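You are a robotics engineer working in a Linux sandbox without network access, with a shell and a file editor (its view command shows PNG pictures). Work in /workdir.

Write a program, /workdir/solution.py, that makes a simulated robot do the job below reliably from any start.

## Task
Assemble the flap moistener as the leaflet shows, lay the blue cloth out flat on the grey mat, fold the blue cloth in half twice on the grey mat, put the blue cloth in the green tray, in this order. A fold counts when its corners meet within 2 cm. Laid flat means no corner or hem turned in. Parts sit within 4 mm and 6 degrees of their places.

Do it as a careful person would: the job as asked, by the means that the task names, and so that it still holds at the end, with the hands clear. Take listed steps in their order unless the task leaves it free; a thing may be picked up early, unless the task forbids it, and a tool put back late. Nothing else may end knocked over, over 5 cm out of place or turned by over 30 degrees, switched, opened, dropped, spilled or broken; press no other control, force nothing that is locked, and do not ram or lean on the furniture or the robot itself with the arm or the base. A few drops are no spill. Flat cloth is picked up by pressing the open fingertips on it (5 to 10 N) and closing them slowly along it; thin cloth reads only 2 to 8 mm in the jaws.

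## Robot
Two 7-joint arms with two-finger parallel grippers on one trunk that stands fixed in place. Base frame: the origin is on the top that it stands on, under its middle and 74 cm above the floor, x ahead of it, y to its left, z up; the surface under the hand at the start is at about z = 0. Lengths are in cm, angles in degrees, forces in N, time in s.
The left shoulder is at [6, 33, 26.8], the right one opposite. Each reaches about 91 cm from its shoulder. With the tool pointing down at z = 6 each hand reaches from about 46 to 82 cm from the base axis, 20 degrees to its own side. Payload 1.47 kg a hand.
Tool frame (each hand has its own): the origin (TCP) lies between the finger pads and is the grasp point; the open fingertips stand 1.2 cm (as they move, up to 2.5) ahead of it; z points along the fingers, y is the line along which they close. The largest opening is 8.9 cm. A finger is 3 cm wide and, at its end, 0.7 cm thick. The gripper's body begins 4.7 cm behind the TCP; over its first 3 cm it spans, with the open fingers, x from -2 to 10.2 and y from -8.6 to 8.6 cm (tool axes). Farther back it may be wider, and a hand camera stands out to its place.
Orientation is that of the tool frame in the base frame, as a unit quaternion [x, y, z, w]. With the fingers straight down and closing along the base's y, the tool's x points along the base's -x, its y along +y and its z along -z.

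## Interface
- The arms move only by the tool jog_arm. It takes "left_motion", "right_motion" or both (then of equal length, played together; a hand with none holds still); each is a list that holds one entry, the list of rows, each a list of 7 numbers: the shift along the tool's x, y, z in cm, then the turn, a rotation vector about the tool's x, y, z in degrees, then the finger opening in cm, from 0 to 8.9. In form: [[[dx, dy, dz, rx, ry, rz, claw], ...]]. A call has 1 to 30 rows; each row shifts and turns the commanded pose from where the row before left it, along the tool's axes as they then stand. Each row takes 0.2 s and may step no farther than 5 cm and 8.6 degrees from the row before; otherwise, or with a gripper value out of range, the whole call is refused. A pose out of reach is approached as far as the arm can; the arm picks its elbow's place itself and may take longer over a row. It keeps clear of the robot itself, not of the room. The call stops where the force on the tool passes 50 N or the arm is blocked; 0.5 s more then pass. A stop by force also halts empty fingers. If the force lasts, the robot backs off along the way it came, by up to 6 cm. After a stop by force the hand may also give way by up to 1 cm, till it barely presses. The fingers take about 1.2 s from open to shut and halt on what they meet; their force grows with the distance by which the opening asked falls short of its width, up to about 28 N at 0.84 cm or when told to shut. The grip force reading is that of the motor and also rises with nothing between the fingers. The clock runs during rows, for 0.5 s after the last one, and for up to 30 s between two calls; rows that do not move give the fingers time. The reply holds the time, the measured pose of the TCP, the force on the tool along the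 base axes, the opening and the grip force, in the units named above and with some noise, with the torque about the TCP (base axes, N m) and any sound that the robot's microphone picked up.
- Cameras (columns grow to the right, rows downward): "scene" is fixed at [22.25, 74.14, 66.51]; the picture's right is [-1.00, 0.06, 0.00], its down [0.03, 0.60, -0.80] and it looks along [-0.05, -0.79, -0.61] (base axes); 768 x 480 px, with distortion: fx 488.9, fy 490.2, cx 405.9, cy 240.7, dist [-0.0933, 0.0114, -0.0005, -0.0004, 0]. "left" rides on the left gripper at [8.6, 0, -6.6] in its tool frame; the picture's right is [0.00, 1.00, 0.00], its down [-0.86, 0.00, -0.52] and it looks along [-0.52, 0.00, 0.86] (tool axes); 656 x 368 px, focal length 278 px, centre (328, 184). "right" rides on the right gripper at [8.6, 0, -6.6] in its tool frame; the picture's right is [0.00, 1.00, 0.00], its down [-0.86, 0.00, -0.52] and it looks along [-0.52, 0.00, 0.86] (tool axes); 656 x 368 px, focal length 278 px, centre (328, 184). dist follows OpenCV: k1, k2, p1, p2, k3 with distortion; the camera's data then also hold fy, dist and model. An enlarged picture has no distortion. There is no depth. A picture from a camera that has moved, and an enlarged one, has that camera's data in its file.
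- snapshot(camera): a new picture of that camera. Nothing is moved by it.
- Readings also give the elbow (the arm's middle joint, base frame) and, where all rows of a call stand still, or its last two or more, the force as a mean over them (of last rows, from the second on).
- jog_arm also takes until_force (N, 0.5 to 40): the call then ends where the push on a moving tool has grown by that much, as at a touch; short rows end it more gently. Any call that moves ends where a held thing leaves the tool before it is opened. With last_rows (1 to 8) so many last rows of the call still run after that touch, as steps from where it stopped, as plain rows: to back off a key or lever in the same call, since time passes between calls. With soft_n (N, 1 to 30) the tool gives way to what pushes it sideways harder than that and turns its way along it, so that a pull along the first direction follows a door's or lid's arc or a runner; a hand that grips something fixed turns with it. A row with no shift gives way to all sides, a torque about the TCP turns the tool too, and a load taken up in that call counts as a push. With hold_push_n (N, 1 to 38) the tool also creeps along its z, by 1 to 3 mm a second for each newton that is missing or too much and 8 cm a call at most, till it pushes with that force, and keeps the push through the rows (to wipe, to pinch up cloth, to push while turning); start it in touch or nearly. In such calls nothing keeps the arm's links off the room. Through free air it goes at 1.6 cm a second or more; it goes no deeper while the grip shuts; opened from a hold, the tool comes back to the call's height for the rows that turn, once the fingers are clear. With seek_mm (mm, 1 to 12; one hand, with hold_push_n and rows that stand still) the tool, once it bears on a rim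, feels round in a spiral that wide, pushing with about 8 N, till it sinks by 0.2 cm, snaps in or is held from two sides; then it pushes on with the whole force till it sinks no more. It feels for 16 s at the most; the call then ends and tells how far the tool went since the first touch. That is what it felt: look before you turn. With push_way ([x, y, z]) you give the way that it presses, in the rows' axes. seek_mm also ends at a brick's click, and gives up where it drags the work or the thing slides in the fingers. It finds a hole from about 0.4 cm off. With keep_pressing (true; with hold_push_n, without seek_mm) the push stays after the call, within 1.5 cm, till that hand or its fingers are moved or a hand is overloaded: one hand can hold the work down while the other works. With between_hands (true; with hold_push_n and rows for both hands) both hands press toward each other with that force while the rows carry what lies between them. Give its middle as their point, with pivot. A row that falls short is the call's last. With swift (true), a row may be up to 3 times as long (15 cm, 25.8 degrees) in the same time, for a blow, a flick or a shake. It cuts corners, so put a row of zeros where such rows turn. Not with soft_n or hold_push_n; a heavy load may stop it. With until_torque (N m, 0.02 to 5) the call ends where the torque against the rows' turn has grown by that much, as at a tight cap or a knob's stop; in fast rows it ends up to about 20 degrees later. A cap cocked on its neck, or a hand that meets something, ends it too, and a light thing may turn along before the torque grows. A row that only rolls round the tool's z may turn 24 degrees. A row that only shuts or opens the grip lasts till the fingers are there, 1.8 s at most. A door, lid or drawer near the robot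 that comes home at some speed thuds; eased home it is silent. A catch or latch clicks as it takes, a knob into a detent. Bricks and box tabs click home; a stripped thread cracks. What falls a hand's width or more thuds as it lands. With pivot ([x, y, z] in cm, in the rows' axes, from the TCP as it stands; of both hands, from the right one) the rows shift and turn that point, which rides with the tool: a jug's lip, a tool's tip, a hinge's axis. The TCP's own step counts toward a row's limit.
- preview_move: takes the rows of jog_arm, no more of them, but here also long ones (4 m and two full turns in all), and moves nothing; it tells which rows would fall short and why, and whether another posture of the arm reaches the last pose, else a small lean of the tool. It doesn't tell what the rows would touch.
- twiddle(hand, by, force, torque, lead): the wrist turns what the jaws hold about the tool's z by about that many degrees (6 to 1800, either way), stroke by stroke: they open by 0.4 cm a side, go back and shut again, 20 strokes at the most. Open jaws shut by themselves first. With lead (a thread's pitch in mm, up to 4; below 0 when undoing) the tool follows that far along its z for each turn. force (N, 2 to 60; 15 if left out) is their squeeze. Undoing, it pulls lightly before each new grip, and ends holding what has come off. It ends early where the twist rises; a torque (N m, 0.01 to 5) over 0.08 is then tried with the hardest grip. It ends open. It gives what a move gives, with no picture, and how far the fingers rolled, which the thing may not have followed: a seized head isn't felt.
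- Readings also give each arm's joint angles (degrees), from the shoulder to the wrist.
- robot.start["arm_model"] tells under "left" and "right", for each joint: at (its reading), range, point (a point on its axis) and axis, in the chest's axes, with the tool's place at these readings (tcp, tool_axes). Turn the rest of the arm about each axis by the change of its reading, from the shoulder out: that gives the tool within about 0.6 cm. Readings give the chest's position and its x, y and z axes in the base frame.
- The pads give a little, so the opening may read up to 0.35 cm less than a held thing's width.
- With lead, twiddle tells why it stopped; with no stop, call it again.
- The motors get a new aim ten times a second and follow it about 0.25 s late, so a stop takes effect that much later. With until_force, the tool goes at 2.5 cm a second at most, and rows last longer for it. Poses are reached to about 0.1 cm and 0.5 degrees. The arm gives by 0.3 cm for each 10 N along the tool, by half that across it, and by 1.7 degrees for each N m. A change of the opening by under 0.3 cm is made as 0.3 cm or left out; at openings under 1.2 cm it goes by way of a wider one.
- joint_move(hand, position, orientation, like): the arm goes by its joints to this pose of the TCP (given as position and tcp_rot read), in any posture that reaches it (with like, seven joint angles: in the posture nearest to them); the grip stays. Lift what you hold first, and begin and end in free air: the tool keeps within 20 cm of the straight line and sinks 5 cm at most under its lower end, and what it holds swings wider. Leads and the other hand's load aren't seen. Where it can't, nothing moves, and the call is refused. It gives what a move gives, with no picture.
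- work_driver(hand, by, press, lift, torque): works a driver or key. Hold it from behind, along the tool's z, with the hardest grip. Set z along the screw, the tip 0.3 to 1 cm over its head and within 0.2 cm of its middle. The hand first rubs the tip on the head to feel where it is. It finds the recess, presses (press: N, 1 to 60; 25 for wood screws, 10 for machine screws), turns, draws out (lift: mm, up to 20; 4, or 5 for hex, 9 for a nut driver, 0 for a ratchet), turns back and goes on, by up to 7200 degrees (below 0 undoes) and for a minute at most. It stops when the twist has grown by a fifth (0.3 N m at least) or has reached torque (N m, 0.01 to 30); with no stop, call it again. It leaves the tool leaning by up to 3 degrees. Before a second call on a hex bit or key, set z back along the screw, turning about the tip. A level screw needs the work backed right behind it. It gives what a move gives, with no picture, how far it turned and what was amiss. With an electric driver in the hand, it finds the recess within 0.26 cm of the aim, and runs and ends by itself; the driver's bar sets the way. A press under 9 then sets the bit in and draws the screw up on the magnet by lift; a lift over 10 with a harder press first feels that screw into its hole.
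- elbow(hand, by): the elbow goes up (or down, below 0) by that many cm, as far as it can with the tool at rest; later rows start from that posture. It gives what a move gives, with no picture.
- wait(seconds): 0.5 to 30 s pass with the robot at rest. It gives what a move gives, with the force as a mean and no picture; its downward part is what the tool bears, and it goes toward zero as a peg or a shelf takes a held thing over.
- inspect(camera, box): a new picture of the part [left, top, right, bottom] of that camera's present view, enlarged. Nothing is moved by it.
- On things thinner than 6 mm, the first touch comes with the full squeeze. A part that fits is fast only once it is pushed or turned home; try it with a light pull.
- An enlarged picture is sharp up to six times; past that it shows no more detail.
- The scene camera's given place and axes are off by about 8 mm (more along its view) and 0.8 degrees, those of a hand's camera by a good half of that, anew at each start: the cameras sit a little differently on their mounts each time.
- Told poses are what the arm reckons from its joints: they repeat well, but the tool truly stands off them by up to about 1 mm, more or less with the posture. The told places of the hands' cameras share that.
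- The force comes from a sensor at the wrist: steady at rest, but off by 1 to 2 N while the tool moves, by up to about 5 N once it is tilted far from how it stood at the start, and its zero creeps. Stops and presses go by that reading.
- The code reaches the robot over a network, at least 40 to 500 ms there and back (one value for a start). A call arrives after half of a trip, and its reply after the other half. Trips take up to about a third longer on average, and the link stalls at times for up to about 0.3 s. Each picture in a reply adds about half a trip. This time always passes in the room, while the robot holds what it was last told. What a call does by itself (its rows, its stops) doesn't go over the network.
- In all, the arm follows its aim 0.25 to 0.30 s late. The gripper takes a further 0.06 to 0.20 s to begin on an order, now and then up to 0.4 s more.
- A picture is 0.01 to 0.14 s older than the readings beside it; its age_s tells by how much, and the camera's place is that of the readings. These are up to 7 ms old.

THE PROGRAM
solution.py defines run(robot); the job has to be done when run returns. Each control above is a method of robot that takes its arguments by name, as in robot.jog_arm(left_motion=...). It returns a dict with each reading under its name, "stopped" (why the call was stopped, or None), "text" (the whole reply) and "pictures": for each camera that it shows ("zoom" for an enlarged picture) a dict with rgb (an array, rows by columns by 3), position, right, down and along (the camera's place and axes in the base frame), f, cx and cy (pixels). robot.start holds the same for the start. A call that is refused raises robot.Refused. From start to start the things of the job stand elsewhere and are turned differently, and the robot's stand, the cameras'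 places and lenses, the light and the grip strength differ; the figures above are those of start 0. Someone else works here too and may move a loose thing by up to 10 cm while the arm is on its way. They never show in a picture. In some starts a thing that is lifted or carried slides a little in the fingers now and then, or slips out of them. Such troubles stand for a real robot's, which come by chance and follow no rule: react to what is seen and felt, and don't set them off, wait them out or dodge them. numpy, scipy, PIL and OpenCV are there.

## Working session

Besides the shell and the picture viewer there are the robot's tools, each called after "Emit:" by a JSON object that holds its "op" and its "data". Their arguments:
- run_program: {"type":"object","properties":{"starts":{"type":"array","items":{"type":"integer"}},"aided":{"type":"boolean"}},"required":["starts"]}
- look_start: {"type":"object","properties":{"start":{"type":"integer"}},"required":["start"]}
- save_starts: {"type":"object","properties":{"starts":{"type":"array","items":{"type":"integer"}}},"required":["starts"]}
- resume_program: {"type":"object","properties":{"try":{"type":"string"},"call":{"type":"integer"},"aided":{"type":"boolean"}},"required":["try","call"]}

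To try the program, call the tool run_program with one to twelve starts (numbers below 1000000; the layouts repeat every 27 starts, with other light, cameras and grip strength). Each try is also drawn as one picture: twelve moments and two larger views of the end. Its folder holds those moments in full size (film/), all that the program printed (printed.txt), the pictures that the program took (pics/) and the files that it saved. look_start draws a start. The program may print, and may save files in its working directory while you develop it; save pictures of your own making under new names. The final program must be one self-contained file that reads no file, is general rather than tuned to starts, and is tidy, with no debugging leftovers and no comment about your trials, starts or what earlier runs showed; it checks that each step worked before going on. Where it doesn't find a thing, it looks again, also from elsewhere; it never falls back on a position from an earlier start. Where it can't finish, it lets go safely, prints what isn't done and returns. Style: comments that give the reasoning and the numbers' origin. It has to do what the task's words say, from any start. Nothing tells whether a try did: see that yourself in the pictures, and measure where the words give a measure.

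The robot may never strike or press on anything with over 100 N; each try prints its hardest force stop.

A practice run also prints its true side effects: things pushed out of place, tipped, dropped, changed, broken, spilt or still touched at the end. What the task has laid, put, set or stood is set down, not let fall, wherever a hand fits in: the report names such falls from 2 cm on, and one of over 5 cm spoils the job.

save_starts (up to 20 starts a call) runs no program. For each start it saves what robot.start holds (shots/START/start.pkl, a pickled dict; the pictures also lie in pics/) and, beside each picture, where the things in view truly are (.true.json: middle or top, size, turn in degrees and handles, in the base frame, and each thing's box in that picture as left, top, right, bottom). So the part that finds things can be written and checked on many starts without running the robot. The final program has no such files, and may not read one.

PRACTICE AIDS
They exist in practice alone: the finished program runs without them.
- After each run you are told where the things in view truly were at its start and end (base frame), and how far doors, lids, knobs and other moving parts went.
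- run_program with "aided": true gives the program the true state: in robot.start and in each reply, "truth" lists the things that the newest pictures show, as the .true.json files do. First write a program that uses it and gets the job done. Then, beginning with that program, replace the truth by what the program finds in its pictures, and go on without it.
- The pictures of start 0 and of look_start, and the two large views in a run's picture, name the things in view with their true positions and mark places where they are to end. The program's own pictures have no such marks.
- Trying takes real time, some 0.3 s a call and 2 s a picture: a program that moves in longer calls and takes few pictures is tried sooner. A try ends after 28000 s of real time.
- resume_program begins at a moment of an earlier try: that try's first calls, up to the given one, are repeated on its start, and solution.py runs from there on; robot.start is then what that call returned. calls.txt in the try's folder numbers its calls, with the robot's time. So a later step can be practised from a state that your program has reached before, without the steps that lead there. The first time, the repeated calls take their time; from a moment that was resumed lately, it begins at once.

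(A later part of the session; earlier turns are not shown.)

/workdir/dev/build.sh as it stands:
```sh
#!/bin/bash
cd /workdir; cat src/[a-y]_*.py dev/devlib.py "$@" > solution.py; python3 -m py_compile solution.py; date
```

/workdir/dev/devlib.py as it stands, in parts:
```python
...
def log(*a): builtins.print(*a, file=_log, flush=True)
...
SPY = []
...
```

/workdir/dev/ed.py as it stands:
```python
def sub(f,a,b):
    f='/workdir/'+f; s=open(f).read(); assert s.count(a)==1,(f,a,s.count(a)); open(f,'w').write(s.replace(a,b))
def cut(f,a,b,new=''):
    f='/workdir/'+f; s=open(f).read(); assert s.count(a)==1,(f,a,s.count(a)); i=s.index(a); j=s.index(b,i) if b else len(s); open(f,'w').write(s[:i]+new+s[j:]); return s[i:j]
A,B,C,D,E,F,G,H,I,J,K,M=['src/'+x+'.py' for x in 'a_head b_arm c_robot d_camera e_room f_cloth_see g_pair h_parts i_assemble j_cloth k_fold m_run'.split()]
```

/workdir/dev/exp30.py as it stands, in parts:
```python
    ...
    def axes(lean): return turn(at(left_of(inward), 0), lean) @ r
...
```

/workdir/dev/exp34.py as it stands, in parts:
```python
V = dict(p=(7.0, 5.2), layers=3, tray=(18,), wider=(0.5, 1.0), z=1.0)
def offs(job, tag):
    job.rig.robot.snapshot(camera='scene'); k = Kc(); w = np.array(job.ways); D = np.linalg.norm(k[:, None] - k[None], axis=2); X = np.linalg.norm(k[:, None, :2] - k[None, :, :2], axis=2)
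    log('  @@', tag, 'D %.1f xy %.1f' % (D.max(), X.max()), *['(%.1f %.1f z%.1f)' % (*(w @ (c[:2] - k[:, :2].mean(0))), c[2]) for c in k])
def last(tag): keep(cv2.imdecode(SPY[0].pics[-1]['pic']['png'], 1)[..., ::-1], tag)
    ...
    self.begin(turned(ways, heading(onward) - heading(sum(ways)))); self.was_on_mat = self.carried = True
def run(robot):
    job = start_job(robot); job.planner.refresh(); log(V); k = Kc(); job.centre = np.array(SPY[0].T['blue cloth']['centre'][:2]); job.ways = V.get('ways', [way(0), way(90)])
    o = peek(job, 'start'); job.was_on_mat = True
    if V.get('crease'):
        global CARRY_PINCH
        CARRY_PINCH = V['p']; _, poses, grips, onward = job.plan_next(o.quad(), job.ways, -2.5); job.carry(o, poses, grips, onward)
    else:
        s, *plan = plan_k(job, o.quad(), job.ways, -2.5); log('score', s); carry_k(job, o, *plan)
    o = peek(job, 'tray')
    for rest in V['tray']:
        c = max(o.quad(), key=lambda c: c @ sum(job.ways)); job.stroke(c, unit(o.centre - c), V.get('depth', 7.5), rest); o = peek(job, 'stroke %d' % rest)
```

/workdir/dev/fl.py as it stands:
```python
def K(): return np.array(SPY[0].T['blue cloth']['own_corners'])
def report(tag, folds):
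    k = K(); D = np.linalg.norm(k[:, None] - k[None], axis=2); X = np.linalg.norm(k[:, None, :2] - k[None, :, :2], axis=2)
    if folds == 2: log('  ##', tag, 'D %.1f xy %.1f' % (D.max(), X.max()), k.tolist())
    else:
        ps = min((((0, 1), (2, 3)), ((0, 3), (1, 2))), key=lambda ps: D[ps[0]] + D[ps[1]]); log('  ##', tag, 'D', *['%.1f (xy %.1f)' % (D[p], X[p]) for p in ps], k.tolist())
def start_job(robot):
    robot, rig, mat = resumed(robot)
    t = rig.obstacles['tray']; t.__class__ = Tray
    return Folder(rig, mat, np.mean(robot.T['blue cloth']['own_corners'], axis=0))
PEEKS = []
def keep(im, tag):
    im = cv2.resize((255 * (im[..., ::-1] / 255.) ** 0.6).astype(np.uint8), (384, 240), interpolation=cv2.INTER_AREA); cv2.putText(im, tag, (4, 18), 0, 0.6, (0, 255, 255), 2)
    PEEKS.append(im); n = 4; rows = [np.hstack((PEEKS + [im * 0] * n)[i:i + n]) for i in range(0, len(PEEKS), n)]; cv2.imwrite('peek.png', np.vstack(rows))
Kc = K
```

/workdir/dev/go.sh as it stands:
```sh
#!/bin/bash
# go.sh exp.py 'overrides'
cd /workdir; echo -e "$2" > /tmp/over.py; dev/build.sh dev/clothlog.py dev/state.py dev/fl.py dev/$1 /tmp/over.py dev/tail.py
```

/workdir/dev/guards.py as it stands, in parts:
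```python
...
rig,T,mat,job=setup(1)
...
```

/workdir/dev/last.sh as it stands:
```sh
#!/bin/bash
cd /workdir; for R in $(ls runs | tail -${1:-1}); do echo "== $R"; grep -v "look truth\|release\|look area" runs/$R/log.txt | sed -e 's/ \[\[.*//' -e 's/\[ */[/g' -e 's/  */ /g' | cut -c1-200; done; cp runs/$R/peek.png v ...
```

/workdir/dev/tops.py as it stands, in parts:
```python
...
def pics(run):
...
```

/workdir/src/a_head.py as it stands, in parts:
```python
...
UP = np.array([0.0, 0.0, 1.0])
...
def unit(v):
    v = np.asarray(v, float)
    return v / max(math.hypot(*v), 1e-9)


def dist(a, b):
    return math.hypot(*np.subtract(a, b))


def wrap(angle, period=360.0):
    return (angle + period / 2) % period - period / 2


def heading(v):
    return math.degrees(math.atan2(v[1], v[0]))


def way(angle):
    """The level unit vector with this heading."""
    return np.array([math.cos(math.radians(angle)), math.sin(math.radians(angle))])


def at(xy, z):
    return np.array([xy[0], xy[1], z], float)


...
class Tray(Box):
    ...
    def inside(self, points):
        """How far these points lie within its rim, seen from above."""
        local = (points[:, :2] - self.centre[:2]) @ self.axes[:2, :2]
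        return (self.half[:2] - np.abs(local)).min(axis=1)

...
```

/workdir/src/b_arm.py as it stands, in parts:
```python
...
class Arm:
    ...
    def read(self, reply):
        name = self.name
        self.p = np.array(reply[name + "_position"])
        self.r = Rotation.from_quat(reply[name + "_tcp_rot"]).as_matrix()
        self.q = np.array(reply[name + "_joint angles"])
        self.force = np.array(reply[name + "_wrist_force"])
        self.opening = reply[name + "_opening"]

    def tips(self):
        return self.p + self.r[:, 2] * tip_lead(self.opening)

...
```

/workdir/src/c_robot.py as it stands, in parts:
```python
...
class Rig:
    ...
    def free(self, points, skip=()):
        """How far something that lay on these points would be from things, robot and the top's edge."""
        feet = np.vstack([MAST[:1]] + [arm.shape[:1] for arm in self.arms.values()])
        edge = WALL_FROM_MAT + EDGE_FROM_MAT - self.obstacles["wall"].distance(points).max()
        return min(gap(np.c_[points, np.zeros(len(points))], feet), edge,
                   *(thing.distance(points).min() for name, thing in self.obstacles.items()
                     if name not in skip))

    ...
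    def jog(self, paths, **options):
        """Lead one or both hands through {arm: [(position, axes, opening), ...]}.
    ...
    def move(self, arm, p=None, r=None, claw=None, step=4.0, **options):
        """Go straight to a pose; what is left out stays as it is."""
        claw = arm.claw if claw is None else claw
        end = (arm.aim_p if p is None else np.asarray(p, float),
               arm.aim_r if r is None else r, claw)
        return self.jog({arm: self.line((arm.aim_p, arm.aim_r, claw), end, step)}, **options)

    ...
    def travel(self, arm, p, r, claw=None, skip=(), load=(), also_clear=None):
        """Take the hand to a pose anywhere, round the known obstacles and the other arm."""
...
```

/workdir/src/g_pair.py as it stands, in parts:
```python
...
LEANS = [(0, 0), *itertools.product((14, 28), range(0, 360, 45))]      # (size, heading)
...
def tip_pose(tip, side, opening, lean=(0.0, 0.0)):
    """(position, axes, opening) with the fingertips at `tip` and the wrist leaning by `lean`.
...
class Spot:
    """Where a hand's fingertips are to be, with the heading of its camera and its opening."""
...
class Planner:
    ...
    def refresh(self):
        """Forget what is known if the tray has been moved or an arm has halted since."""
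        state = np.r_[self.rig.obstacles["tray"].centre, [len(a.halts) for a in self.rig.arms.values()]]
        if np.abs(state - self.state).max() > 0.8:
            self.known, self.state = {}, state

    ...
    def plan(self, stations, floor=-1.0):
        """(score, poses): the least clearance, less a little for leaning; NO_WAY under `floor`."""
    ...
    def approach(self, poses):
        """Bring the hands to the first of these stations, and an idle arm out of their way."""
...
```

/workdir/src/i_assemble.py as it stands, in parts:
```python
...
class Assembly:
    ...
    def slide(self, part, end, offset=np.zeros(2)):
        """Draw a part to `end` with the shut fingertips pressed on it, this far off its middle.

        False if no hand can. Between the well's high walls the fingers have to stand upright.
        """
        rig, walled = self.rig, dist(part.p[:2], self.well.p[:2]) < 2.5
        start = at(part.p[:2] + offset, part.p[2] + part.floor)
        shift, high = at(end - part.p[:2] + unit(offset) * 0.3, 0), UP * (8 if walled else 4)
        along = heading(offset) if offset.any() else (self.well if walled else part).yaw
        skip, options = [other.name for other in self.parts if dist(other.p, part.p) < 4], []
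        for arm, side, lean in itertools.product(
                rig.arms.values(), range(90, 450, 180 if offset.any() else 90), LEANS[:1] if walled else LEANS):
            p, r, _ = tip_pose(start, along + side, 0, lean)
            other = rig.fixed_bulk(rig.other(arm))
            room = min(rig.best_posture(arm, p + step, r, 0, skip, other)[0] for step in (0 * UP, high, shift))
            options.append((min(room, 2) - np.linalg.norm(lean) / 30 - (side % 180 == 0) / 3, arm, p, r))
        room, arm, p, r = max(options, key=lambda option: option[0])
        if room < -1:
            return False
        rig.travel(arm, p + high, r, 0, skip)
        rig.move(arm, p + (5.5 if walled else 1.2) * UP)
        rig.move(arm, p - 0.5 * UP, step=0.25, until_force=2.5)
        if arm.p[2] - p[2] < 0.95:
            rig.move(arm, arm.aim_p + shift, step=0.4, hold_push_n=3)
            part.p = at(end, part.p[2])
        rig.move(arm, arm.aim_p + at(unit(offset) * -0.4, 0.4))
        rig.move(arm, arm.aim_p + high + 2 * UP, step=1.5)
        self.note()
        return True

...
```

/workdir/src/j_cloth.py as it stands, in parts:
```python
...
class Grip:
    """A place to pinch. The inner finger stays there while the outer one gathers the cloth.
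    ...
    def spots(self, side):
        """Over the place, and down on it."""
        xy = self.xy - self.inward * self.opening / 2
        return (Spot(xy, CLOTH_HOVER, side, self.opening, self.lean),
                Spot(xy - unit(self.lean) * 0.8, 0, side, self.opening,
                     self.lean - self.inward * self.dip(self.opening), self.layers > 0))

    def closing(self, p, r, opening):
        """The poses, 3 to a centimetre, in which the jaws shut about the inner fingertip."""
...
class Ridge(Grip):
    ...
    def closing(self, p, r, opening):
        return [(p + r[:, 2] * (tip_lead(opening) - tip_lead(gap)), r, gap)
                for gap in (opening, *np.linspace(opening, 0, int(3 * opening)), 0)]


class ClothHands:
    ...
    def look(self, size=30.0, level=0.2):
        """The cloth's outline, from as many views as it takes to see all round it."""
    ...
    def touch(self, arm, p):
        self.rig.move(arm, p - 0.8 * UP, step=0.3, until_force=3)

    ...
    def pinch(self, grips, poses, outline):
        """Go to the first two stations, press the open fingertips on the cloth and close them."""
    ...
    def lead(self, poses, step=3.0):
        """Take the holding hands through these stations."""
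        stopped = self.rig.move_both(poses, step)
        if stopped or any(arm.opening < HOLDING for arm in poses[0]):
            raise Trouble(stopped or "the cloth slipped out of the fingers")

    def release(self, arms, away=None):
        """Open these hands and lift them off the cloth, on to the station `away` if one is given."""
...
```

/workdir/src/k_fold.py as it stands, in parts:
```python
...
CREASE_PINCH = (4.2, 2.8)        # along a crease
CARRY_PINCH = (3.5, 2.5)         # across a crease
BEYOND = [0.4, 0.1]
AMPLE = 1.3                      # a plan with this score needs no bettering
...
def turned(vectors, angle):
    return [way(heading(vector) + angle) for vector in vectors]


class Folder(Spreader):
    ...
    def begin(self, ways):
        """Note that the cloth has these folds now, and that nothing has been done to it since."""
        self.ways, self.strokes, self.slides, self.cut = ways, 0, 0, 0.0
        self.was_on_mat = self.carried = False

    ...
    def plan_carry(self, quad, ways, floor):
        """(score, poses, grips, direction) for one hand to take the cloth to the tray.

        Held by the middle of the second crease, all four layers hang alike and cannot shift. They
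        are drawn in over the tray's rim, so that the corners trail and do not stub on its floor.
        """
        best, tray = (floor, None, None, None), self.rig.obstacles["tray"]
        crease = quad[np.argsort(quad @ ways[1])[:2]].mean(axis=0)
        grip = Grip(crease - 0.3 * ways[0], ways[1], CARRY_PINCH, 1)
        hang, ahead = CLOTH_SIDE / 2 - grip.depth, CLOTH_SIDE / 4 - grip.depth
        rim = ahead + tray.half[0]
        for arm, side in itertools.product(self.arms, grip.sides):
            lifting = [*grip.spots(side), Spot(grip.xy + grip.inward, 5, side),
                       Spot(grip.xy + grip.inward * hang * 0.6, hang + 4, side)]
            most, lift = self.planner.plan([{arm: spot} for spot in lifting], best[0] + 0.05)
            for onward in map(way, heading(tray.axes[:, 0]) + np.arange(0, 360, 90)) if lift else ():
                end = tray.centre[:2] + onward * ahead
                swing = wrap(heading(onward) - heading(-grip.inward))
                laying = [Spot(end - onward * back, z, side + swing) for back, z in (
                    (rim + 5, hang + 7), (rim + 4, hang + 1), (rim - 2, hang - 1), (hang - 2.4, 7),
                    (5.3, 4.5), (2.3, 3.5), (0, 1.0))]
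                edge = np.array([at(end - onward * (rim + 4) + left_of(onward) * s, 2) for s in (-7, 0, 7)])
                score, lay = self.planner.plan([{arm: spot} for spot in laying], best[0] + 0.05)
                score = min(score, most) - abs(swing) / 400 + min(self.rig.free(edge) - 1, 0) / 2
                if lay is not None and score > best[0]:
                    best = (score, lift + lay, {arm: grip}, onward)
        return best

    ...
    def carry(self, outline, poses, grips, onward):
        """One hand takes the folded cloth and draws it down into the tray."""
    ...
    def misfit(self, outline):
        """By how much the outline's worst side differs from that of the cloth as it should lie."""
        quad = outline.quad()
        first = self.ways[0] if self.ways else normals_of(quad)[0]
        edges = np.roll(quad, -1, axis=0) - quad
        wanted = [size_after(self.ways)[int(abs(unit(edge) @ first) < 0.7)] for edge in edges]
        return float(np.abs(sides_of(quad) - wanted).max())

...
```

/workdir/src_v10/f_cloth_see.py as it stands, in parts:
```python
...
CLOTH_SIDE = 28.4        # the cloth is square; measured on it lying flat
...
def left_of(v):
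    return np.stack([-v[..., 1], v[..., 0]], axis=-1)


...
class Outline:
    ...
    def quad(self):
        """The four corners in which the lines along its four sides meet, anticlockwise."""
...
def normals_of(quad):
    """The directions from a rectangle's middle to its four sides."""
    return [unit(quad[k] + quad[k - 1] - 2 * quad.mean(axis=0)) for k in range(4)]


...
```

```bash
cd /workdir/dev; python3 - <<'EOF'
from ed import *
sub(I, '''        for arm, side, lean in itertools.product(
                rig.arms.values(), range(90, 450, 180 if offset.any() else 90), LEANS[:1] if walled else LEANS):
            p, r, _ = tip_pose(start, along + side, 0, lean)''', '''        sides, leans = range(90, 450, 180 if offset.any() else 90), LEANS[:1] if walled else LEANS
        for arm, side, (lean, toward) in itertools.product(rig.arms.values(), sides, leans):
            p, r, _ = tip_pose(start, along + side, 0, lean * way(toward))''')
sub(I, "min(room, 2) - np.linalg.norm(lean) / 30", "min(room, 2) - lean / 30")
sub(K, "CARRY_PINCH = (3.5, 2.5)         # across a crease", "CARRY_PINCH = (3.5, 2.5)         # across a crease\nCARRY_LAYERS = 1")
sub(K, "CARRY_PINCH, 1)", "CARRY_PINCH, CARRY_LAYERS)")
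s=open('/workdir/dev/exp34.py').read()
s=s.replace("global CARRY_PINCH\n        CARRY_PINCH = V['p'];", "global CARRY_PINCH, CARRY_LAYERS\n        CARRY_PINCH = V['p']; CARRY_LAYERS = V['layers'];")
s=s.replace("job.carry(o, poses, grips, onward)", "carry_c(job, o, poses, grips, onward)")
s=s.replace("def run(robot):", '''def carry_c(self, outline, poses, grips, onward):
    arm, ways = next(iter(grips)), self.ways
    self.pinch(grips, poses[:4], outline); self.rig.look(arm); last('shut %.2f' % arm.opening); offs(self, 'shut %.2f z %.2f' % (arm.opening, arm.tips()[2]))
    self.begin([])
    self.lead(poses[2:3], 2.0); self.rig.look(arm); last('lift %.2f' % arm.opening); offs(self, 'lift %.2f' % arm.opening)
    self.lead(poses[3:4], 2.0); offs(self, 'hang %.2f' % arm.opening); last('hang')
    hanging = np.array([(x, 0, z, 2.0) for x in (-6, 0, 6) for z in (6, 13)])
    self.rig.travel(arm, *poses[4][arm], load=[hanging]); offs(self, 'over %.2f' % arm.opening)
    self.centre = self.rig.obstacles["tray"].centre[:2]
    self.lead(poses[5:], 1.5)
    self.release([arm])
    self.begin(turned(ways, heading(onward) - heading(-ways[1])))
    self.was_on_mat = self.carried = True
def run(robot):''')
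open('/workdir/dev/exp34.py','w').write(s)
EOF
./go.sh exp34.py "V.update(crease=True,p=(4.4,3.0),layers=3,tray=())"; grep -n "spheres\|chain" t_room.py guards.py | head
```

```text
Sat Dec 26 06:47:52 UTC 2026
t_room.py:19:            vs.append(View(d['pic'],arm,np.vstack([MAST,arm.spheres(arm.q,arm.opening)[0][arm.link_of<=4],*o.spheres(o.q,o.opening)])))
guards.py:14:            L,R=rig.arms['left'],rig.arms['right']; a=L.spheres(Q['L'],O['L']); b=R.spheres(Q['R'],O['R'])
guards.py:17:            print(f.split('/')[-2],n,re.findall(r'(left|right) hand out of reach.*\((?:row \d+: )?([^;)]*)',line),'gap %.1f L%s R%s'%(D.min(),na[i],na[j]),'mast %.1f %.1f'%(gap(A[len(L.link_of[L.link_of<2]):],MAST),gap(B[len(L.link_of[L.link_of<2]):],MAST)),'L',Q['L'].astype(int),L.chain(Q['L'])[0],'R',Q['R'].astype(int),R.chain(Q['R'])[0])
```

Emit:
{"op": "resume_program", "data": {"try": "084_start17", "call": 249, "aided": true}}

```text
start 17: the program ran to its end; ended at 536 s after 16 calls; force stops 0; side effects: blotting cloth is still touched; picture: runs/086_start17/film.png
truly, at the start (base frame, cm): moistener foot middle [10.7, -11.5, 0.8], turned -59.0 degrees; blue well middle [28.2, -19.4, 2.6], turned -13.0 degrees; felt wick middle [41.9, -30.9, 0.9], turned -46.0 degrees; white roller middle [28.2, -30.2, 2.2], turned 11.0 degrees; steel collar middle [39.4, -18.7, 0.6], turned -66.0 degrees; blue cloth middle [27.2, 13.6, 2.4], its own corners [[25.1, 16.6, 0.1], [24.3, 3.1, 0.2], [23.0, 14.8, 4.7], [25.2, 24.0, 0.1]], 21% lying open; moistener leaflet middle [60.9, -22.1, 13.3], turned -101.0 degrees; green tray middle [27.2, -48.7, 1.1], turned -82.0 degrees; roller chock middle [28.3, -30.2, 0.6], turned -79.0 degrees
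truly, at the end (base frame, cm): moistener foot middle [10.7, -11.5, 0.8], turned -59.0 degrees; blue well middle [10.7, -11.5, 3.6], turned -59.0 degrees; white roller middle [10.6, -11.4, 5.2], turned 31.0 degrees; steel collar middle [10.6, -11.5, 6.0], turned -59.0 degrees; blue cloth middle [36.2, 17.8, 1.5], its own corners [[42.0, 24.8, 0.1], [42.5, 25.0, 0.1], [42.5, 25.5, 0.9], [42.5, 22.5, 1.5]], 24% lying open; grey mat top [28.3, 14.0, 0.0], turned -90.0 degrees; green tray top [27.2, -48.7, 0.4], turned -82.0 degrees; yellow t-shirt middle [28.8, 49.4, 5.2], its own corners (two of the hem, then the upper outer ends) [[38.5, 52.5, 4.9], [38.2, 46.0, 5.5], [31.6, 43.8, 5.0], [31.0, 55.0, 5.0]], the middle of its top edge [38.7, 49.5, 4.7], 28% lying open; folded yellow t-shirt middle [30.6, 48.8, 3.0], turned -89.0 degrees; folded yellow t-shirt middle [30.1, 49.2, 1.0], turned -91.0 degrees; moistener leaflet middle [60.9, -22.1, 13.3], turned -101.0 degrees
EXC ValueError('matmul: Input operand 1 has a mismatch in its core dimension 0, with gufunc signature (n
```

```bash
cd /workdir/dev; ./last.sh 1
```

```text
== 086_start17
{'p': (4.4, 3.0), 'layers': 3, 'tray': (), 'wider': (0.5, 1.0), 'z': 1.0, 'crease': True}
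 @@ start D 1.7 xy 1.3 (-0.2 -0.2 z0.1) (0.3 0.0 z0.1) (0.4 0.5 z0.7) (-0.5 -0.4 z1.5)
 misfit 0.7 inside -59.0
11 pinch r 0.33 
 @@ shut 0.33 z 0.22 D 2.9 xy 2.8 (-0.3 0.3 z0.1) (0.2 0.5 z0.1) (0.2 1.0 z0.8) (-0.1 -1.8 z1.5)
ck (most recent call last):
 File "solution.py", line 3276, in run
 try: f(robot)
 ~^^^^^^^
 File "solution.py", line 3419, in run
 CARRY_PINCH = V['p']; CARRY_LAYERS = V['layers']; _, poses, grips, onward = job.plan_next(o.quad(), job.ways, -2.5); carry_c(job, o, poses, grips, onward)
 ~~~~~~~^^^^^^^^^^^^^^^^^^^^^^^^^^^^^^
 File "solution.py", line 3405, in carry_c
 self.lead(poses[2:3], 2.0); self.rig.look(arm); last('lift %.2f' % arm.opening); offs(self, 'lift %.2f' % arm.opening)
 ~~~~^^^^^^^^^^^^^^^^^^^^^^^^^^^^^^^^^
 File "solution.py", line 3364, in offs
 log(' @@', tag, 'D %.1f xy %.1f' % (D.max(), X.max()), *['(%.1f %.1f z%.1f)' % (*(w @ (c[:2] - k[:, :2].mean(0))), c[2]) for c in k])
 ~~^~~~~~~~~~~~~~~~~~~~~~~~~~~~
ValueError: matmul: Input operand 1 has a mismatch in its core dimension 0, with gufunc signature (n?,k),(k,m?)->(n?,m?) (size 2 is different from 0)

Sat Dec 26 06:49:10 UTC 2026
```

View /workdir/view/a.png

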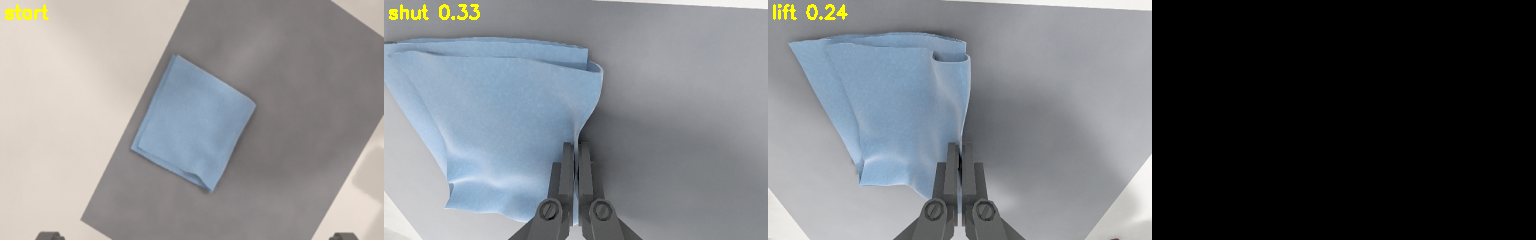

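```bash
cd /workdir/dev; cat > exp35.py <<'EOF'
V = dict(p=(3.5, 2.5), layers=1, push=8, kind='crease', off=-0.3, lay=True, creep=0.0)
K0 = []
def offs(job, tag):
    job.rig.robot.snapshot(camera='scene'); k = Kc(); D = np.linalg.norm(k[:, None] - k[None], axis=2); X = np.linalg.norm(k[:, None, :2] - k[None, :, :2], axis=2)
    if not K0: K0.append(k)
    w = np.array(job.ways or V['w']); ref = K0[0][:, :2].mean(0) if dist(K0[0].mean(0), k.mean(0)) < 6 else k[:, :2].mean(0)
    log('  @@', tag, 'D %.1f xy %.1f' % (D.max(), X.max()), *['(%.1f %.1f z%.1f)' % (*(w @ (c[:2] - ref)), c[2]) for c in k])
def last(tag): keep(cv2.imdecode(SPY[0].pics[-1]['pic']['png'], 1)[..., ::-1], tag)
def peek(job, tag):
    o = job.look(22, 0.7 + 0.4 * job.carried); job.ways = [max(normals_of(o.quad()), key=lambda n: n @ old) for old in job.ways]
    last(tag); offs(job, tag); log('    misfit %.1f inside %.1f' % (job.misfit(o), job.rig.obstacles['tray'].inside(o.quad()).min())); return o
def plan_c(self, quad, ways, floor):
    best, tray = (floor, None, None, None), self.rig.obstacles["tray"]
    if V['kind'] == 'crease':
        crease = quad[np.argsort(quad @ ways[1])[:2]].mean(axis=0)
        grip = Grip(crease + V['off'] * ways[0], ways[1], V['p'], V['layers']); full = CLOTH_SIDE / 2; turn0 = 0
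    else:
        corner = min(quad, key=lambda c: c @ sum(ways)); grip = Grip(corner, unit(sum(ways)), V['p'], V['layers']); full = CLOTH_SIDE / 2 ** 0.5; turn0 = 45
    hang, ahead = full - grip.depth, full / 2 - grip.depth
    rim = ahead + tray.half[0] * (1.3 if turn0 else 1)
    for arm, side in itertools.product(self.arms, grip.sides):
        lifting = [*grip.spots(side), Spot(grip.xy + grip.inward, 5, side), Spot(grip.xy + grip.inward * hang * 0.6, hang + 4, side)]
        most, lift = self.planner.plan([{arm: spot} for spot in lifting], best[0] + 0.05)
        for onward in map(way, heading(tray.axes[:, 0]) + np.arange(turn0, 360, 90)) if lift else ():
            end = tray.centre[:2] + onward * ahead
            swing = wrap(heading(onward) - heading(-grip.inward))
            laying = [Spot(end - onward * back, z, side + swing) for back, z in (
                (rim + 5, hang + 7), (rim + 4, hang + 1), (rim - 2, hang - 1), (hang - 2.4, 7), (5.3, 4.5), (2.3, 3.5), (0, 1.0))]
            edge = np.array([at(end - onward * (rim + 4) + left_of(onward) * s, 2) for s in (-7, 0, 7)])
            score, lay = self.planner.plan([{arm: spot} for spot in laying], best[0] + 0.05)
            score = min(score, most) - abs(swing) / 400 + min(self.rig.free(edge) - 1, 0) / 2
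            if lay is not None and score > best[0]: best = (score, lift + lay, {arm: grip}, onward)
    return best
def carry_c(self, outline, poses, grips, onward):
    (arm, grip), ways = next(iter(grips.items())), self.ways; V['w'] = ways; rig = self.rig
    self.planner.approach(poses[:4]); p, r, claw = poses[1][arm]
    rig.move(arm, p + 2.5 * UP, r, claw); self.touch(arm, p); offs(self, 'touch z %.2f F %s T %s' % (arm.tips()[2], arm.force, arm.torque if hasattr(arm, 'torque') else ''))
    rig.look(arm); last('touch')
    path = grip.closing(arm.aim_p, arm.aim_r, arm.claw); n = len(path)
    path = [(p + at(grip.inward, 0) * V['creep'] * i / n, r, c) for i, (p, r, c) in enumerate(path)]
    if V.get('split'):
        for part in (path[:n // 3], path[n // 3:2 * n // 3], path[2 * n // 3:]):
            rig.jog({arm: part}, hold_push_n=V['push']); rig.look(arm); last('%.2f' % arm.opening); offs(self, 'gap %.2f z %.2f F %s' % (arm.opening, arm.tips()[2], arm.force))
    else:
        rig.jog({arm: path}, hold_push_n=V['push'])
        rig.look(arm); last('shut %.2f' % arm.opening); offs(self, 'shut %.2f z %.2f' % (arm.opening, arm.tips()[2]))
    self.begin([])
    self.lead(poses[2:3], 2.0); rig.look(arm); last('lift %.2f' % arm.opening); offs(self, 'lift %.2f' % arm.opening)
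    self.lead(poses[3:4], 2.0); offs(self, 'hang %.2f' % arm.opening)
    hanging = np.array([(x, 0, z, 2.0) for x in (-6, 0, 6) for z in (6, 13)])
    rig.travel(arm, *poses[4][arm], load=[hanging])
    self.centre = rig.obstacles["tray"].centre[:2]
    self.lead(poses[5:], 1.5); self.release([arm])
    self.begin(turned(ways, heading(onward) - heading(-grip.inward)))
    self.was_on_mat = self.carried = True
def run(robot):
    job = start_job(robot); job.planner.refresh(); log(V); job.centre = np.array(SPY[0].T['blue cloth']['centre'][:2]); job.ways = V.get('ways', [way(0), way(90)])
    o = peek(job, 'start'); job.was_on_mat = True
    s, *plan = plan_c(job, o.quad(), job.ways, -2.5); carry_c(job, o, *plan)
    o = peek(job, 'tray')
EOF
./go.sh exp35.py "V.update(p=(3.5,2.5),layers=1,split=True)"
```

```text
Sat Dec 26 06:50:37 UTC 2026
```

Emit:
{"op": "resume_program", "data": {"try": "084_start17", "call": 249, "aided": true}}

```text
start 17: the program ran to its end; ended at 555 s after 32 calls; force stops 0; side effects: none; picture: runs/087_start17/film.png
truly, at the start (base frame, cm): moistener foot middle [10.7, -11.5, 0.8], turned -59.0 degrees; blue well middle [28.2, -19.4, 2.6], turned -13.0 degrees; felt wick middle [41.9, -30.9, 0.9], turned -46.0 degrees; white roller middle [28.2, -30.2, 2.2], turned 11.0 degrees; steel collar middle [39.4, -18.7, 0.6], turned -66.0 degrees; blue cloth middle [27.2, 13.6, 2.4], its own corners [[25.1, 16.6, 0.1], [24.3, 3.1, 0.2], [23.0, 14.8, 4.7], [25.2, 24.0, 0.1]], 21% lying open; moistener leaflet middle [60.9, -22.1, 13.3], turned -101.0 degrees; green tray middle [27.2, -48.7, 1.1], turned -82.0 degrees; roller chock middle [28.3, -30.2, 0.6], turned -79.0 degrees
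truly, at the end (base frame, cm): moistener foot middle [10.7, -11.5, 0.8], turned -59.0 degrees; blue well middle [10.7, -11.5, 3.6], turned -59.0 degrees; white roller middle [10.6, -11.4, 5.2], turned 31.0 degrees; steel collar middle [10.6, -11.5, 6.0], turned -59.0 degrees; blue cloth middle [24.4, -45.0, 1.7], its own corners [[31.9, -40.2, 1.9], [27.1, -34.2, 0.1], [18.4, -35.0, 1.1], [33.8, -43.5, 1.3]], 34% lying open; grey mat top [28.3, 14.0, 0.0], turned -90.0 degrees; green tray top [27.2, -48.7, 0.4], turned -82.0 degrees; yellow t-shirt middle [28.8, 49.4, 5.2], its own corners (two of the hem, then the upper outer ends) [[38.5, 52.5, 4.9], [38.2, 46.0, 5.5], [31.6, 43.8, 5.0], [31.0, 55.0, 5.0]], the middle of its top edge [38.7, 49.5, 4.7], 28% lying open; folded yellow t-shirt middle [30.6, 48.8, 3.0], turned -89.0 degrees; folded yellow t-shirt middle [30.1, 49.2, 1.0], turned -91.0 degrees; green tray middle [27.2, -48.7, 1.1], turned -82.0 degrees; roller chock middle [28.3, -30.2, 0.6], turned -79.0 degrees
```

```bash
cd /workdir/dev; ./last.sh 1
```

```text
== 087_start17
{'p': (3.5, 2.5), 'layers': 1, 'push': 8, 'kind': 'crease', 'off': -0.3, 'lay': True, 'creep': 0.0, 'split': True}
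 @@ start D 1.7 xy 1.3 (-0.2 -0.2 z0.1) (0.3 0.0 z0.1) (0.4 0.5 z0.7) (-0.5 -0.4 z1.5)
 misfit 0.7 inside -59.0
 @@ touch z 0.30 F [0.2 -0.6 2.1] T D 1.7 xy 1.3 (-0.2 -0.2 z0.1) (0.4 0.0 z0.1) (0.4 0.6 z0.7) (-0.5 -0.4 z1.5)
 @@ gap 2.75 z 0.24 F [-0.6 -0.3 8. ] D 1.7 xy 1.3 (-0.2 -0.2 z0.1) (0.4 0.1 z0.1) (0.4 0.6 z0.7) (-0.5 -0.4 z1.5)
 @@ gap 1.12 z 0.28 F [0.3 -0.8 2.7] D 2.0 xy 1.9 (-0.3 0.6 z0.1) (0.3 0.8 z0.1) (0.4 1.4 z0.8) (-0.2 -0.4 z1.5)
 @@ gap 0.20 z 0.23 F [0.6 -1.1 4.8] D 2.6 xy 2.5 (-0.4 1.4 z0.1) (0.1 1.6 z0.1) (0.1 2.2 z0.9) (-0.0 -0.3 z1.5)
 @@ lift 0.20 D 3.2 xy 3.1 (-0.5 1.1 z0.1) (-0.0 1.2 z0.1) (0.0 1.8 z0.9) (0.0 -1.3 z1.5)
 @@ hang 0.20 D 6.5 xy 6.4 (-0.8 -6.6 z1.2) (-3.5 -1.7 z0.1) (-3.8 -0.9 z0.2) (-0.7 -4.6 z4.0)
 @@ tray D 17.6 xy 17.6 (2.7 -3.9 z1.9) (1.2 3.8 z0.1) (-6.9 7.8 z1.1) (2.9 -7.7 z1.3)
 misfit 8.4 inside -4.2
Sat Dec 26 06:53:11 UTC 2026
```

View /workdir/view/a.png

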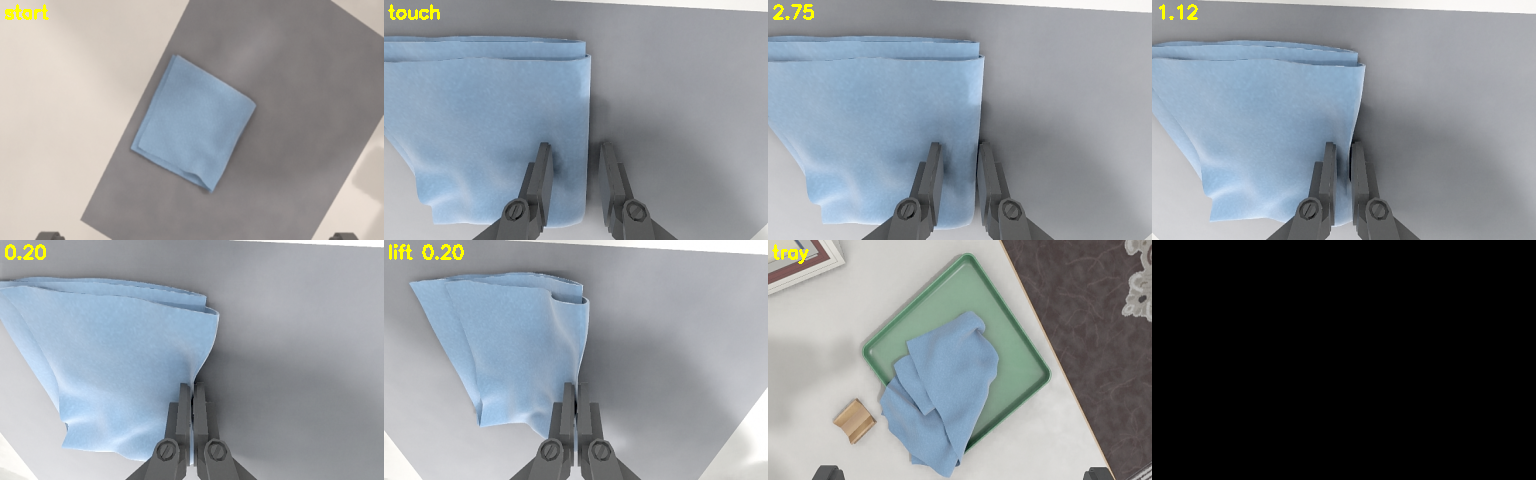

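```bash
cd /workdir/dev; ./go.sh exp35.py "V.update(kind='O',p=(4.0,3.4),layers=2)"
```

```text
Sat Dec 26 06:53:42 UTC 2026
```

Emit:
{"op": "resume_program", "data": {"try": "084_start17", "call": 249, "aided": true}}

```text
start 17: the program ran to its end; ended at 553 s after 26 calls; force stops 0; side effects: none; picture: runs/088_start17/film.png
truly, at the start (base frame, cm): moistener foot middle [10.7, -11.5, 0.8], turned -59.0 degrees; blue well middle [28.2, -19.4, 2.6], turned -13.0 degrees; felt wick middle [41.9, -30.9, 0.9], turned -46.0 degrees; white roller middle [28.2, -30.2, 2.2], turned 11.0 degrees; steel collar middle [39.4, -18.7, 0.6], turned -66.0 degrees; blue cloth middle [27.2, 13.6, 2.4], its own corners [[25.1, 16.6, 0.1], [24.3, 3.1, 0.2], [23.0, 14.8, 4.7], [25.2, 24.0, 0.1]], 21% lying open; moistener leaflet middle [60.9, -22.1, 13.3], turned -101.0 degrees; green tray middle [27.2, -48.7, 1.1], turned -82.0 degrees; roller chock middle [28.3, -30.2, 0.6], turned -79.0 degrees
truly, at the end (base frame, cm): moistener foot middle [10.7, -11.5, 0.8], turned -59.0 degrees; blue well middle [10.7, -11.5, 3.6], turned -59.0 degrees; white roller middle [10.6, -11.4, 5.2], turned 31.0 degrees; steel collar middle [10.6, -11.5, 6.0], turned -59.0 degrees; blue cloth middle [28.5, -48.8, 1.2], its own corners [[37.6, -46.0, 3.6], [35.4, -41.3, 0.5], [28.8, -38.8, 0.5], [32.0, -41.8, 1.4]], 33% lying open; grey mat top [28.3, 14.0, 0.0], turned -90.0 degrees; green tray top [27.2, -48.7, 0.4], turned -82.0 degrees; yellow t-shirt middle [28.8, 49.4, 5.2], its own corners (two of the hem, then the upper outer ends) [[38.5, 52.5, 4.9], [38.2, 46.0, 5.5], [31.6, 43.8, 5.0], [31.0, 55.0, 5.0]], the middle of its top edge [38.7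, 49.5, 4.7], 28% lying open; folded yellow t-shirt middle [30.6, 48.8, 3.0], turned -89.0 degrees; folded yellow t-shirt middle [30.1, 49.2, 1.0], turned -91.0 degrees; green tray middle [27.2, -48.7, 1.1], turned -82.0 degrees; roller chock middle [28.3, -30.2, 0.6], turned -79.0 degrees
```

```bash
cd /workdir/dev; ./last.sh 1
```

```text
== 088_start17
{'p': (4.0, 3.4), 'layers': 2, 'push': 8, 'kind': 'O', 'off': -0.3, 'lay': True, 'creep': 0.0}
 @@ start D 1.7 xy 1.3 (-0.2 -0.2 z0.1) (0.3 0.0 z0.1) (0.4 0.5 z0.7) (-0.5 -0.4 z1.5)
 misfit 0.7 inside -59.0
 @@ touch z 0.28 F [0.1 -0.6 2.4] T D 1.7 xy 1.3 (-0.2 -0.2 z0.1) (0.4 0.0 z0.1) (0.4 0.5 z0.7) (-0.5 -0.4 z1.5)
 @@ shut 0.33 z 0.27 D 1.8 xy 1.3 (-0.4 -0.3 z0.1) (0.1 -0.1 z0.1) (0.2 0.4 z0.8) (-0.8 -0.4 z1.6)
 @@ lift 0.29 D 1.7 xy 1.3 (-1.0 -0.3 z0.1) (-0.5 -0.3 z0.1) (-0.5 0.3 z0.8) (-1.3 -0.6 z1.6)
 @@ hang 0.29 D 4.3 xy 4.2 (0.4 -2.2 z2.6) (-0.6 0.0 z2.1) (-1.2 1.7 z2.9) (1.5 0.5 z4.3)
 @@ tray D 11.8 xy 11.4 (4.3 -4.5 z3.6) (1.9 0.4 z0.5) (-4.8 3.7 z0.5) (-1.5 0.4 z1.4)
 misfit 5.8 inside -0.3
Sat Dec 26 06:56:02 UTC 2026
```

View /workdir/view/a.png

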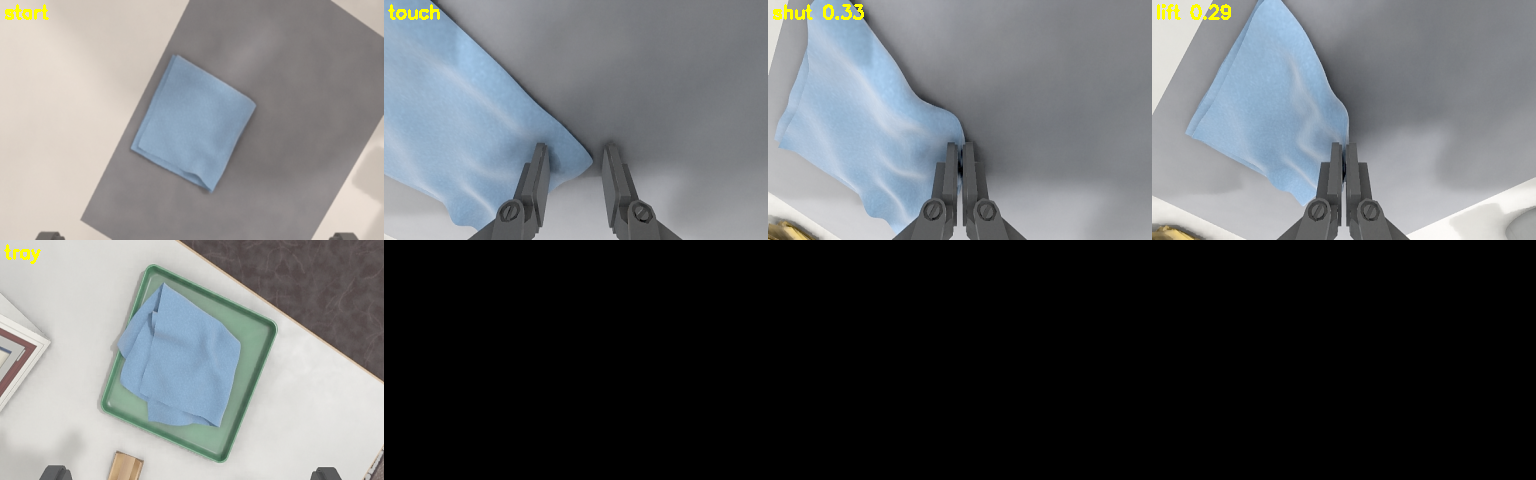

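```bash
cd /workdir/dev; python3 - <<'EOF'
s=open('exp35.py').read()
s=s.replace("    if V.get('split'):", """    kw = dict(hold_push_n=V['push'])
    if V.get('sink'):
        kw = {}; path = [(p - UP * V['sink'], r, c) for p, r, c in path]; path = path[:1] * 2 + path
    if V.get('split'):""")
s=s.replace("hold_push_n=V['push']); rig.look", "**kw); rig.look").replace("rig.jog({arm: path}, hold_push_n=V['push'])", "rig.jog({arm: path}, **kw)")
s=s.replace("    hanging = np", "    if not V['lay']: raise SystemExit\n    hanging = np")
open('exp35.py','w').write(s)
EOF
cat tail.py; ./go.sh exp35.py "V.update(p=(3.5,2.5),layers=1,split=True,sink=0.55)"
```

```text
run = guarded(run)
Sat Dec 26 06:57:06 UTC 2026
```

Emit:
{"op": "resume_program", "data": {"try": "084_start17", "call": 249, "aided": true}}

```text
start 17: the program ran to its end; ended at 554 s after 32 calls; force stops 0; side effects: none; picture: runs/089_start17/film.png
truly, at the start (base frame, cm): moistener foot middle [10.7, -11.5, 0.8], turned -59.0 degrees; blue well middle [28.2, -19.4, 2.6], turned -13.0 degrees; felt wick middle [41.9, -30.9, 0.9], turned -46.0 degrees; white roller middle [28.2, -30.2, 2.2], turned 11.0 degrees; steel collar middle [39.4, -18.7, 0.6], turned -66.0 degrees; blue cloth middle [27.2, 13.6, 2.4], its own corners [[25.1, 16.6, 0.1], [24.3, 3.1, 0.2], [23.0, 14.8, 4.7], [25.2, 24.0, 0.1]], 21% lying open; moistener leaflet middle [60.9, -22.1, 13.3], turned -101.0 degrees; green tray middle [27.2, -48.7, 1.1], turned -82.0 degrees; roller chock middle [28.3, -30.2, 0.6], turned -79.0 degrees
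truly, at the end (base frame, cm): moistener foot middle [10.7, -11.5, 0.8], turned -59.0 degrees; blue well middle [10.7, -11.5, 3.6], turned -59.0 degrees; white roller middle [10.6, -11.4, 5.2], turned 31.0 degrees; steel collar middle [10.6, -11.5, 6.0], turned -59.0 degrees; blue cloth middle [27.5, -48.2, 0.9], its own corners [[33.3, -40.6, 0.5], [33.2, -40.4, 0.8], [33.2, -40.1, 1.6], [32.6, -41.9, 2.1]], 26% lying open; grey mat top [28.3, 14.0, 0.0], turned -90.0 degrees; green tray top [27.2, -48.7, 0.4], turned -82.0 degrees; yellow t-shirt middle [28.8, 49.4, 5.2], its own corners (two of the hem, then the upper outer ends) [[38.5, 52.5, 4.9], [38.2, 46.0, 5.5], [31.6, 43.8, 5.0], [31.0, 55.0, 5.0]], the middle of its top edge [38.7, 49.5, 4.7], 28% lying open; folded yellow t-shirt middle [30.6, 48.8, 3.0], turned -89.0 degrees; folded yellow t-shirt middle [30.1, 49.2, 1.0], turned -91.0 degrees; green tray middle [27.2, -48.7, 1.1], turned -82.0 degrees; roller chock middle [28.3, -30.2, 0.6], turned -79.0 degrees
```

```bash
cd /workdir/dev; ./last.sh 1
```

```text
== 089_start17
{'p': (3.5, 2.5), 'layers': 1, 'push': 8, 'kind': 'crease', 'off': -0.3, 'lay': True, 'creep': 0.0, 'split': True, 'sink': 0.55}
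 @@ start D 1.7 xy 1.3 (-0.2 -0.2 z0.1) (0.3 0.0 z0.1) (0.4 0.5 z0.7) (-0.5 -0.4 z1.5)
 misfit 0.7 inside -59.0
 @@ touch z 0.29 F [0.2 -0.3 2.5] T D 1.7 xy 1.3 (-0.2 -0.2 z0.1) (0.4 0.0 z0.1) (0.4 0.5 z0.7) (-0.5 -0.4 z1.5)
 @@ gap 3.61 z 0.18 F [-1.2 0.4 8.7] D 1.7 xy 1.3 (-0.2 -0.2 z0.1) (0.4 0.0 z0.1) (0.4 0.5 z0.7) (-0.5 -0.4 z1.5)
 @@ gap 1.85 z 0.25 F [-0.4 -2.4 11.6] D 1.7 xy 1.3 (-0.2 -0.2 z0.1) (0.3 0.0 z0.1) (0.4 0.5 z0.8) (-0.6 -0.4 z1.5)
 @@ gap 0.33 z 0.27 F [0.7 -2.5 9.6] D 1.7 xy 1.3 (-0.3 0.1 z0.1) (0.2 0.4 z0.1) (0.4 0.9 z0.8) (-0.6 -0.1 z1.5)
 @@ lift 0.33 D 1.9 xy 1.6 (-0.1 -0.7 z0.1) (0.4 -0.5 z0.1) (0.5 0.0 z0.8) (-0.5 -1.3 z1.6)
 @@ hang 0.33 D 3.8 xy 3.5 (-0.5 -1.8 z2.8) (0.4 -0.4 z2.9) (0.3 0.5 z2.5) (-0.2 1.7 z4.3)
 @@ tray D 2.2 xy 1.9 (0.2 0.1 z0.5) (0.2 0.3 z0.8) (0.2 0.6 z1.6) (-0.6 -1.1 z2.1)
 misfit 0.9 inside 3.6
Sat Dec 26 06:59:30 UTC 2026
```

View /workdir/view/a.png

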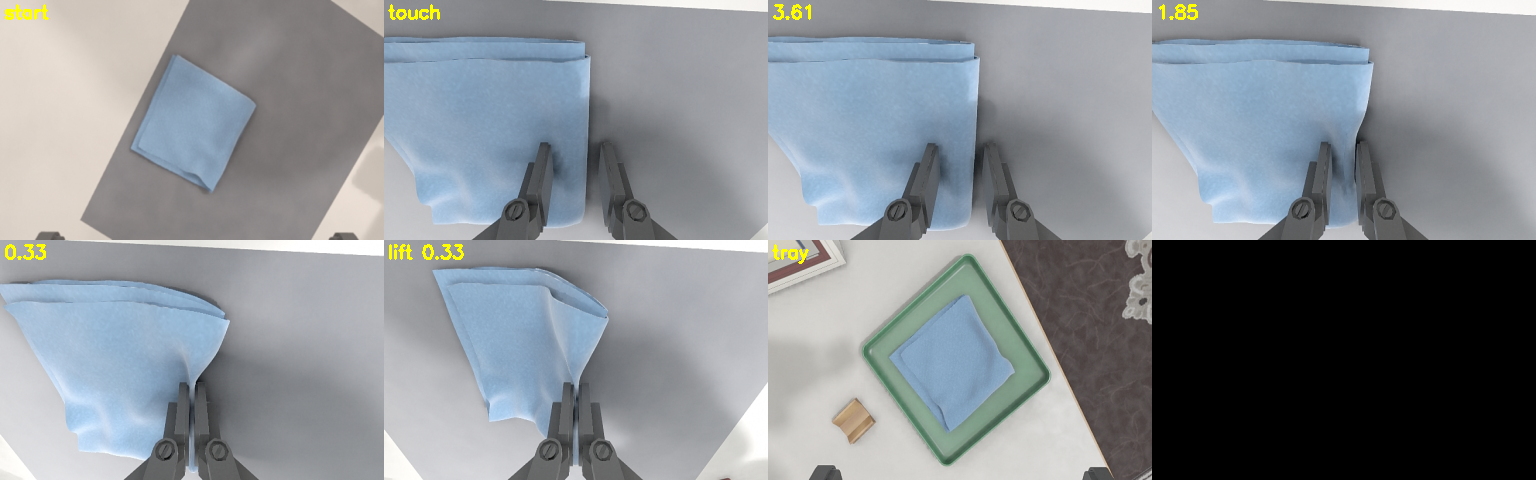

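```bash
cd /workdir/dev; ./go.sh exp35.py "V.update(p=(3.5,2.5),layers=1,sink=0.9)"
```

```text
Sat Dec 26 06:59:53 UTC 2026
```

Emit:
{"op": "resume_program", "data": {"try": "084_start17", "call": 249, "aided": true}}

```text
start 17: the program ran to its end; ended at 552 s after 26 calls; force stops 0; side effects: none; picture: runs/090_start17/film.png
truly, at the start (base frame, cm): moistener foot middle [10.7, -11.5, 0.8], turned -59.0 degrees; blue well middle [28.2, -19.4, 2.6], turned -13.0 degrees; felt wick middle [41.9, -30.9, 0.9], turned -46.0 degrees; white roller middle [28.2, -30.2, 2.2], turned 11.0 degrees; steel collar middle [39.4, -18.7, 0.6], turned -66.0 degrees; blue cloth middle [27.2, 13.6, 2.4], its own corners [[25.1, 16.6, 0.1], [24.3, 3.1, 0.2], [23.0, 14.8, 4.7], [25.2, 24.0, 0.1]], 21% lying open; moistener leaflet middle [60.9, -22.1, 13.3], turned -101.0 degrees; green tray middle [27.2, -48.7, 1.1], turned -82.0 degrees; roller chock middle [28.3, -30.2, 0.6], turned -79.0 degrees
truly, at the end (base frame, cm): moistener foot middle [10.7, -11.5, 0.8], turned -59.0 degrees; blue well middle [10.7, -11.5, 3.6], turned -59.0 degrees; white roller middle [10.6, -11.4, 5.2], turned 31.0 degrees; steel collar middle [10.6, -11.5, 6.0], turned -59.0 degrees; blue cloth middle [27.4, -48.1, 0.9], its own corners [[33.3, -40.6, 0.5], [33.2, -40.3, 0.9], [32.8, -39.9, 1.6], [32.2, -41.7, 2.1]], 26% lying open; grey mat top [28.3, 14.0, 0.0], turned -90.0 degrees; green tray top [27.2, -48.7, 0.4], turned -82.0 degrees; yellow t-shirt middle [28.8, 49.4, 5.2], its own corners (two of the hem, then the upper outer ends) [[38.5, 52.5, 4.9], [38.2, 46.0, 5.5], [31.6, 43.8, 5.0], [31.0, 55.0, 5.0]], the middle of its top edge [38.7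, 49.5, 4.7], 28% lying open; folded yellow t-shirt middle [30.6, 48.8, 3.0], turned -89.0 degrees; folded yellow t-shirt middle [30.1, 49.2, 1.0], turned -91.0 degrees; green tray middle [27.2, -48.7, 1.1], turned -82.0 degrees; roller chock middle [28.3, -30.2, 0.6], turned -79.0 degrees
```

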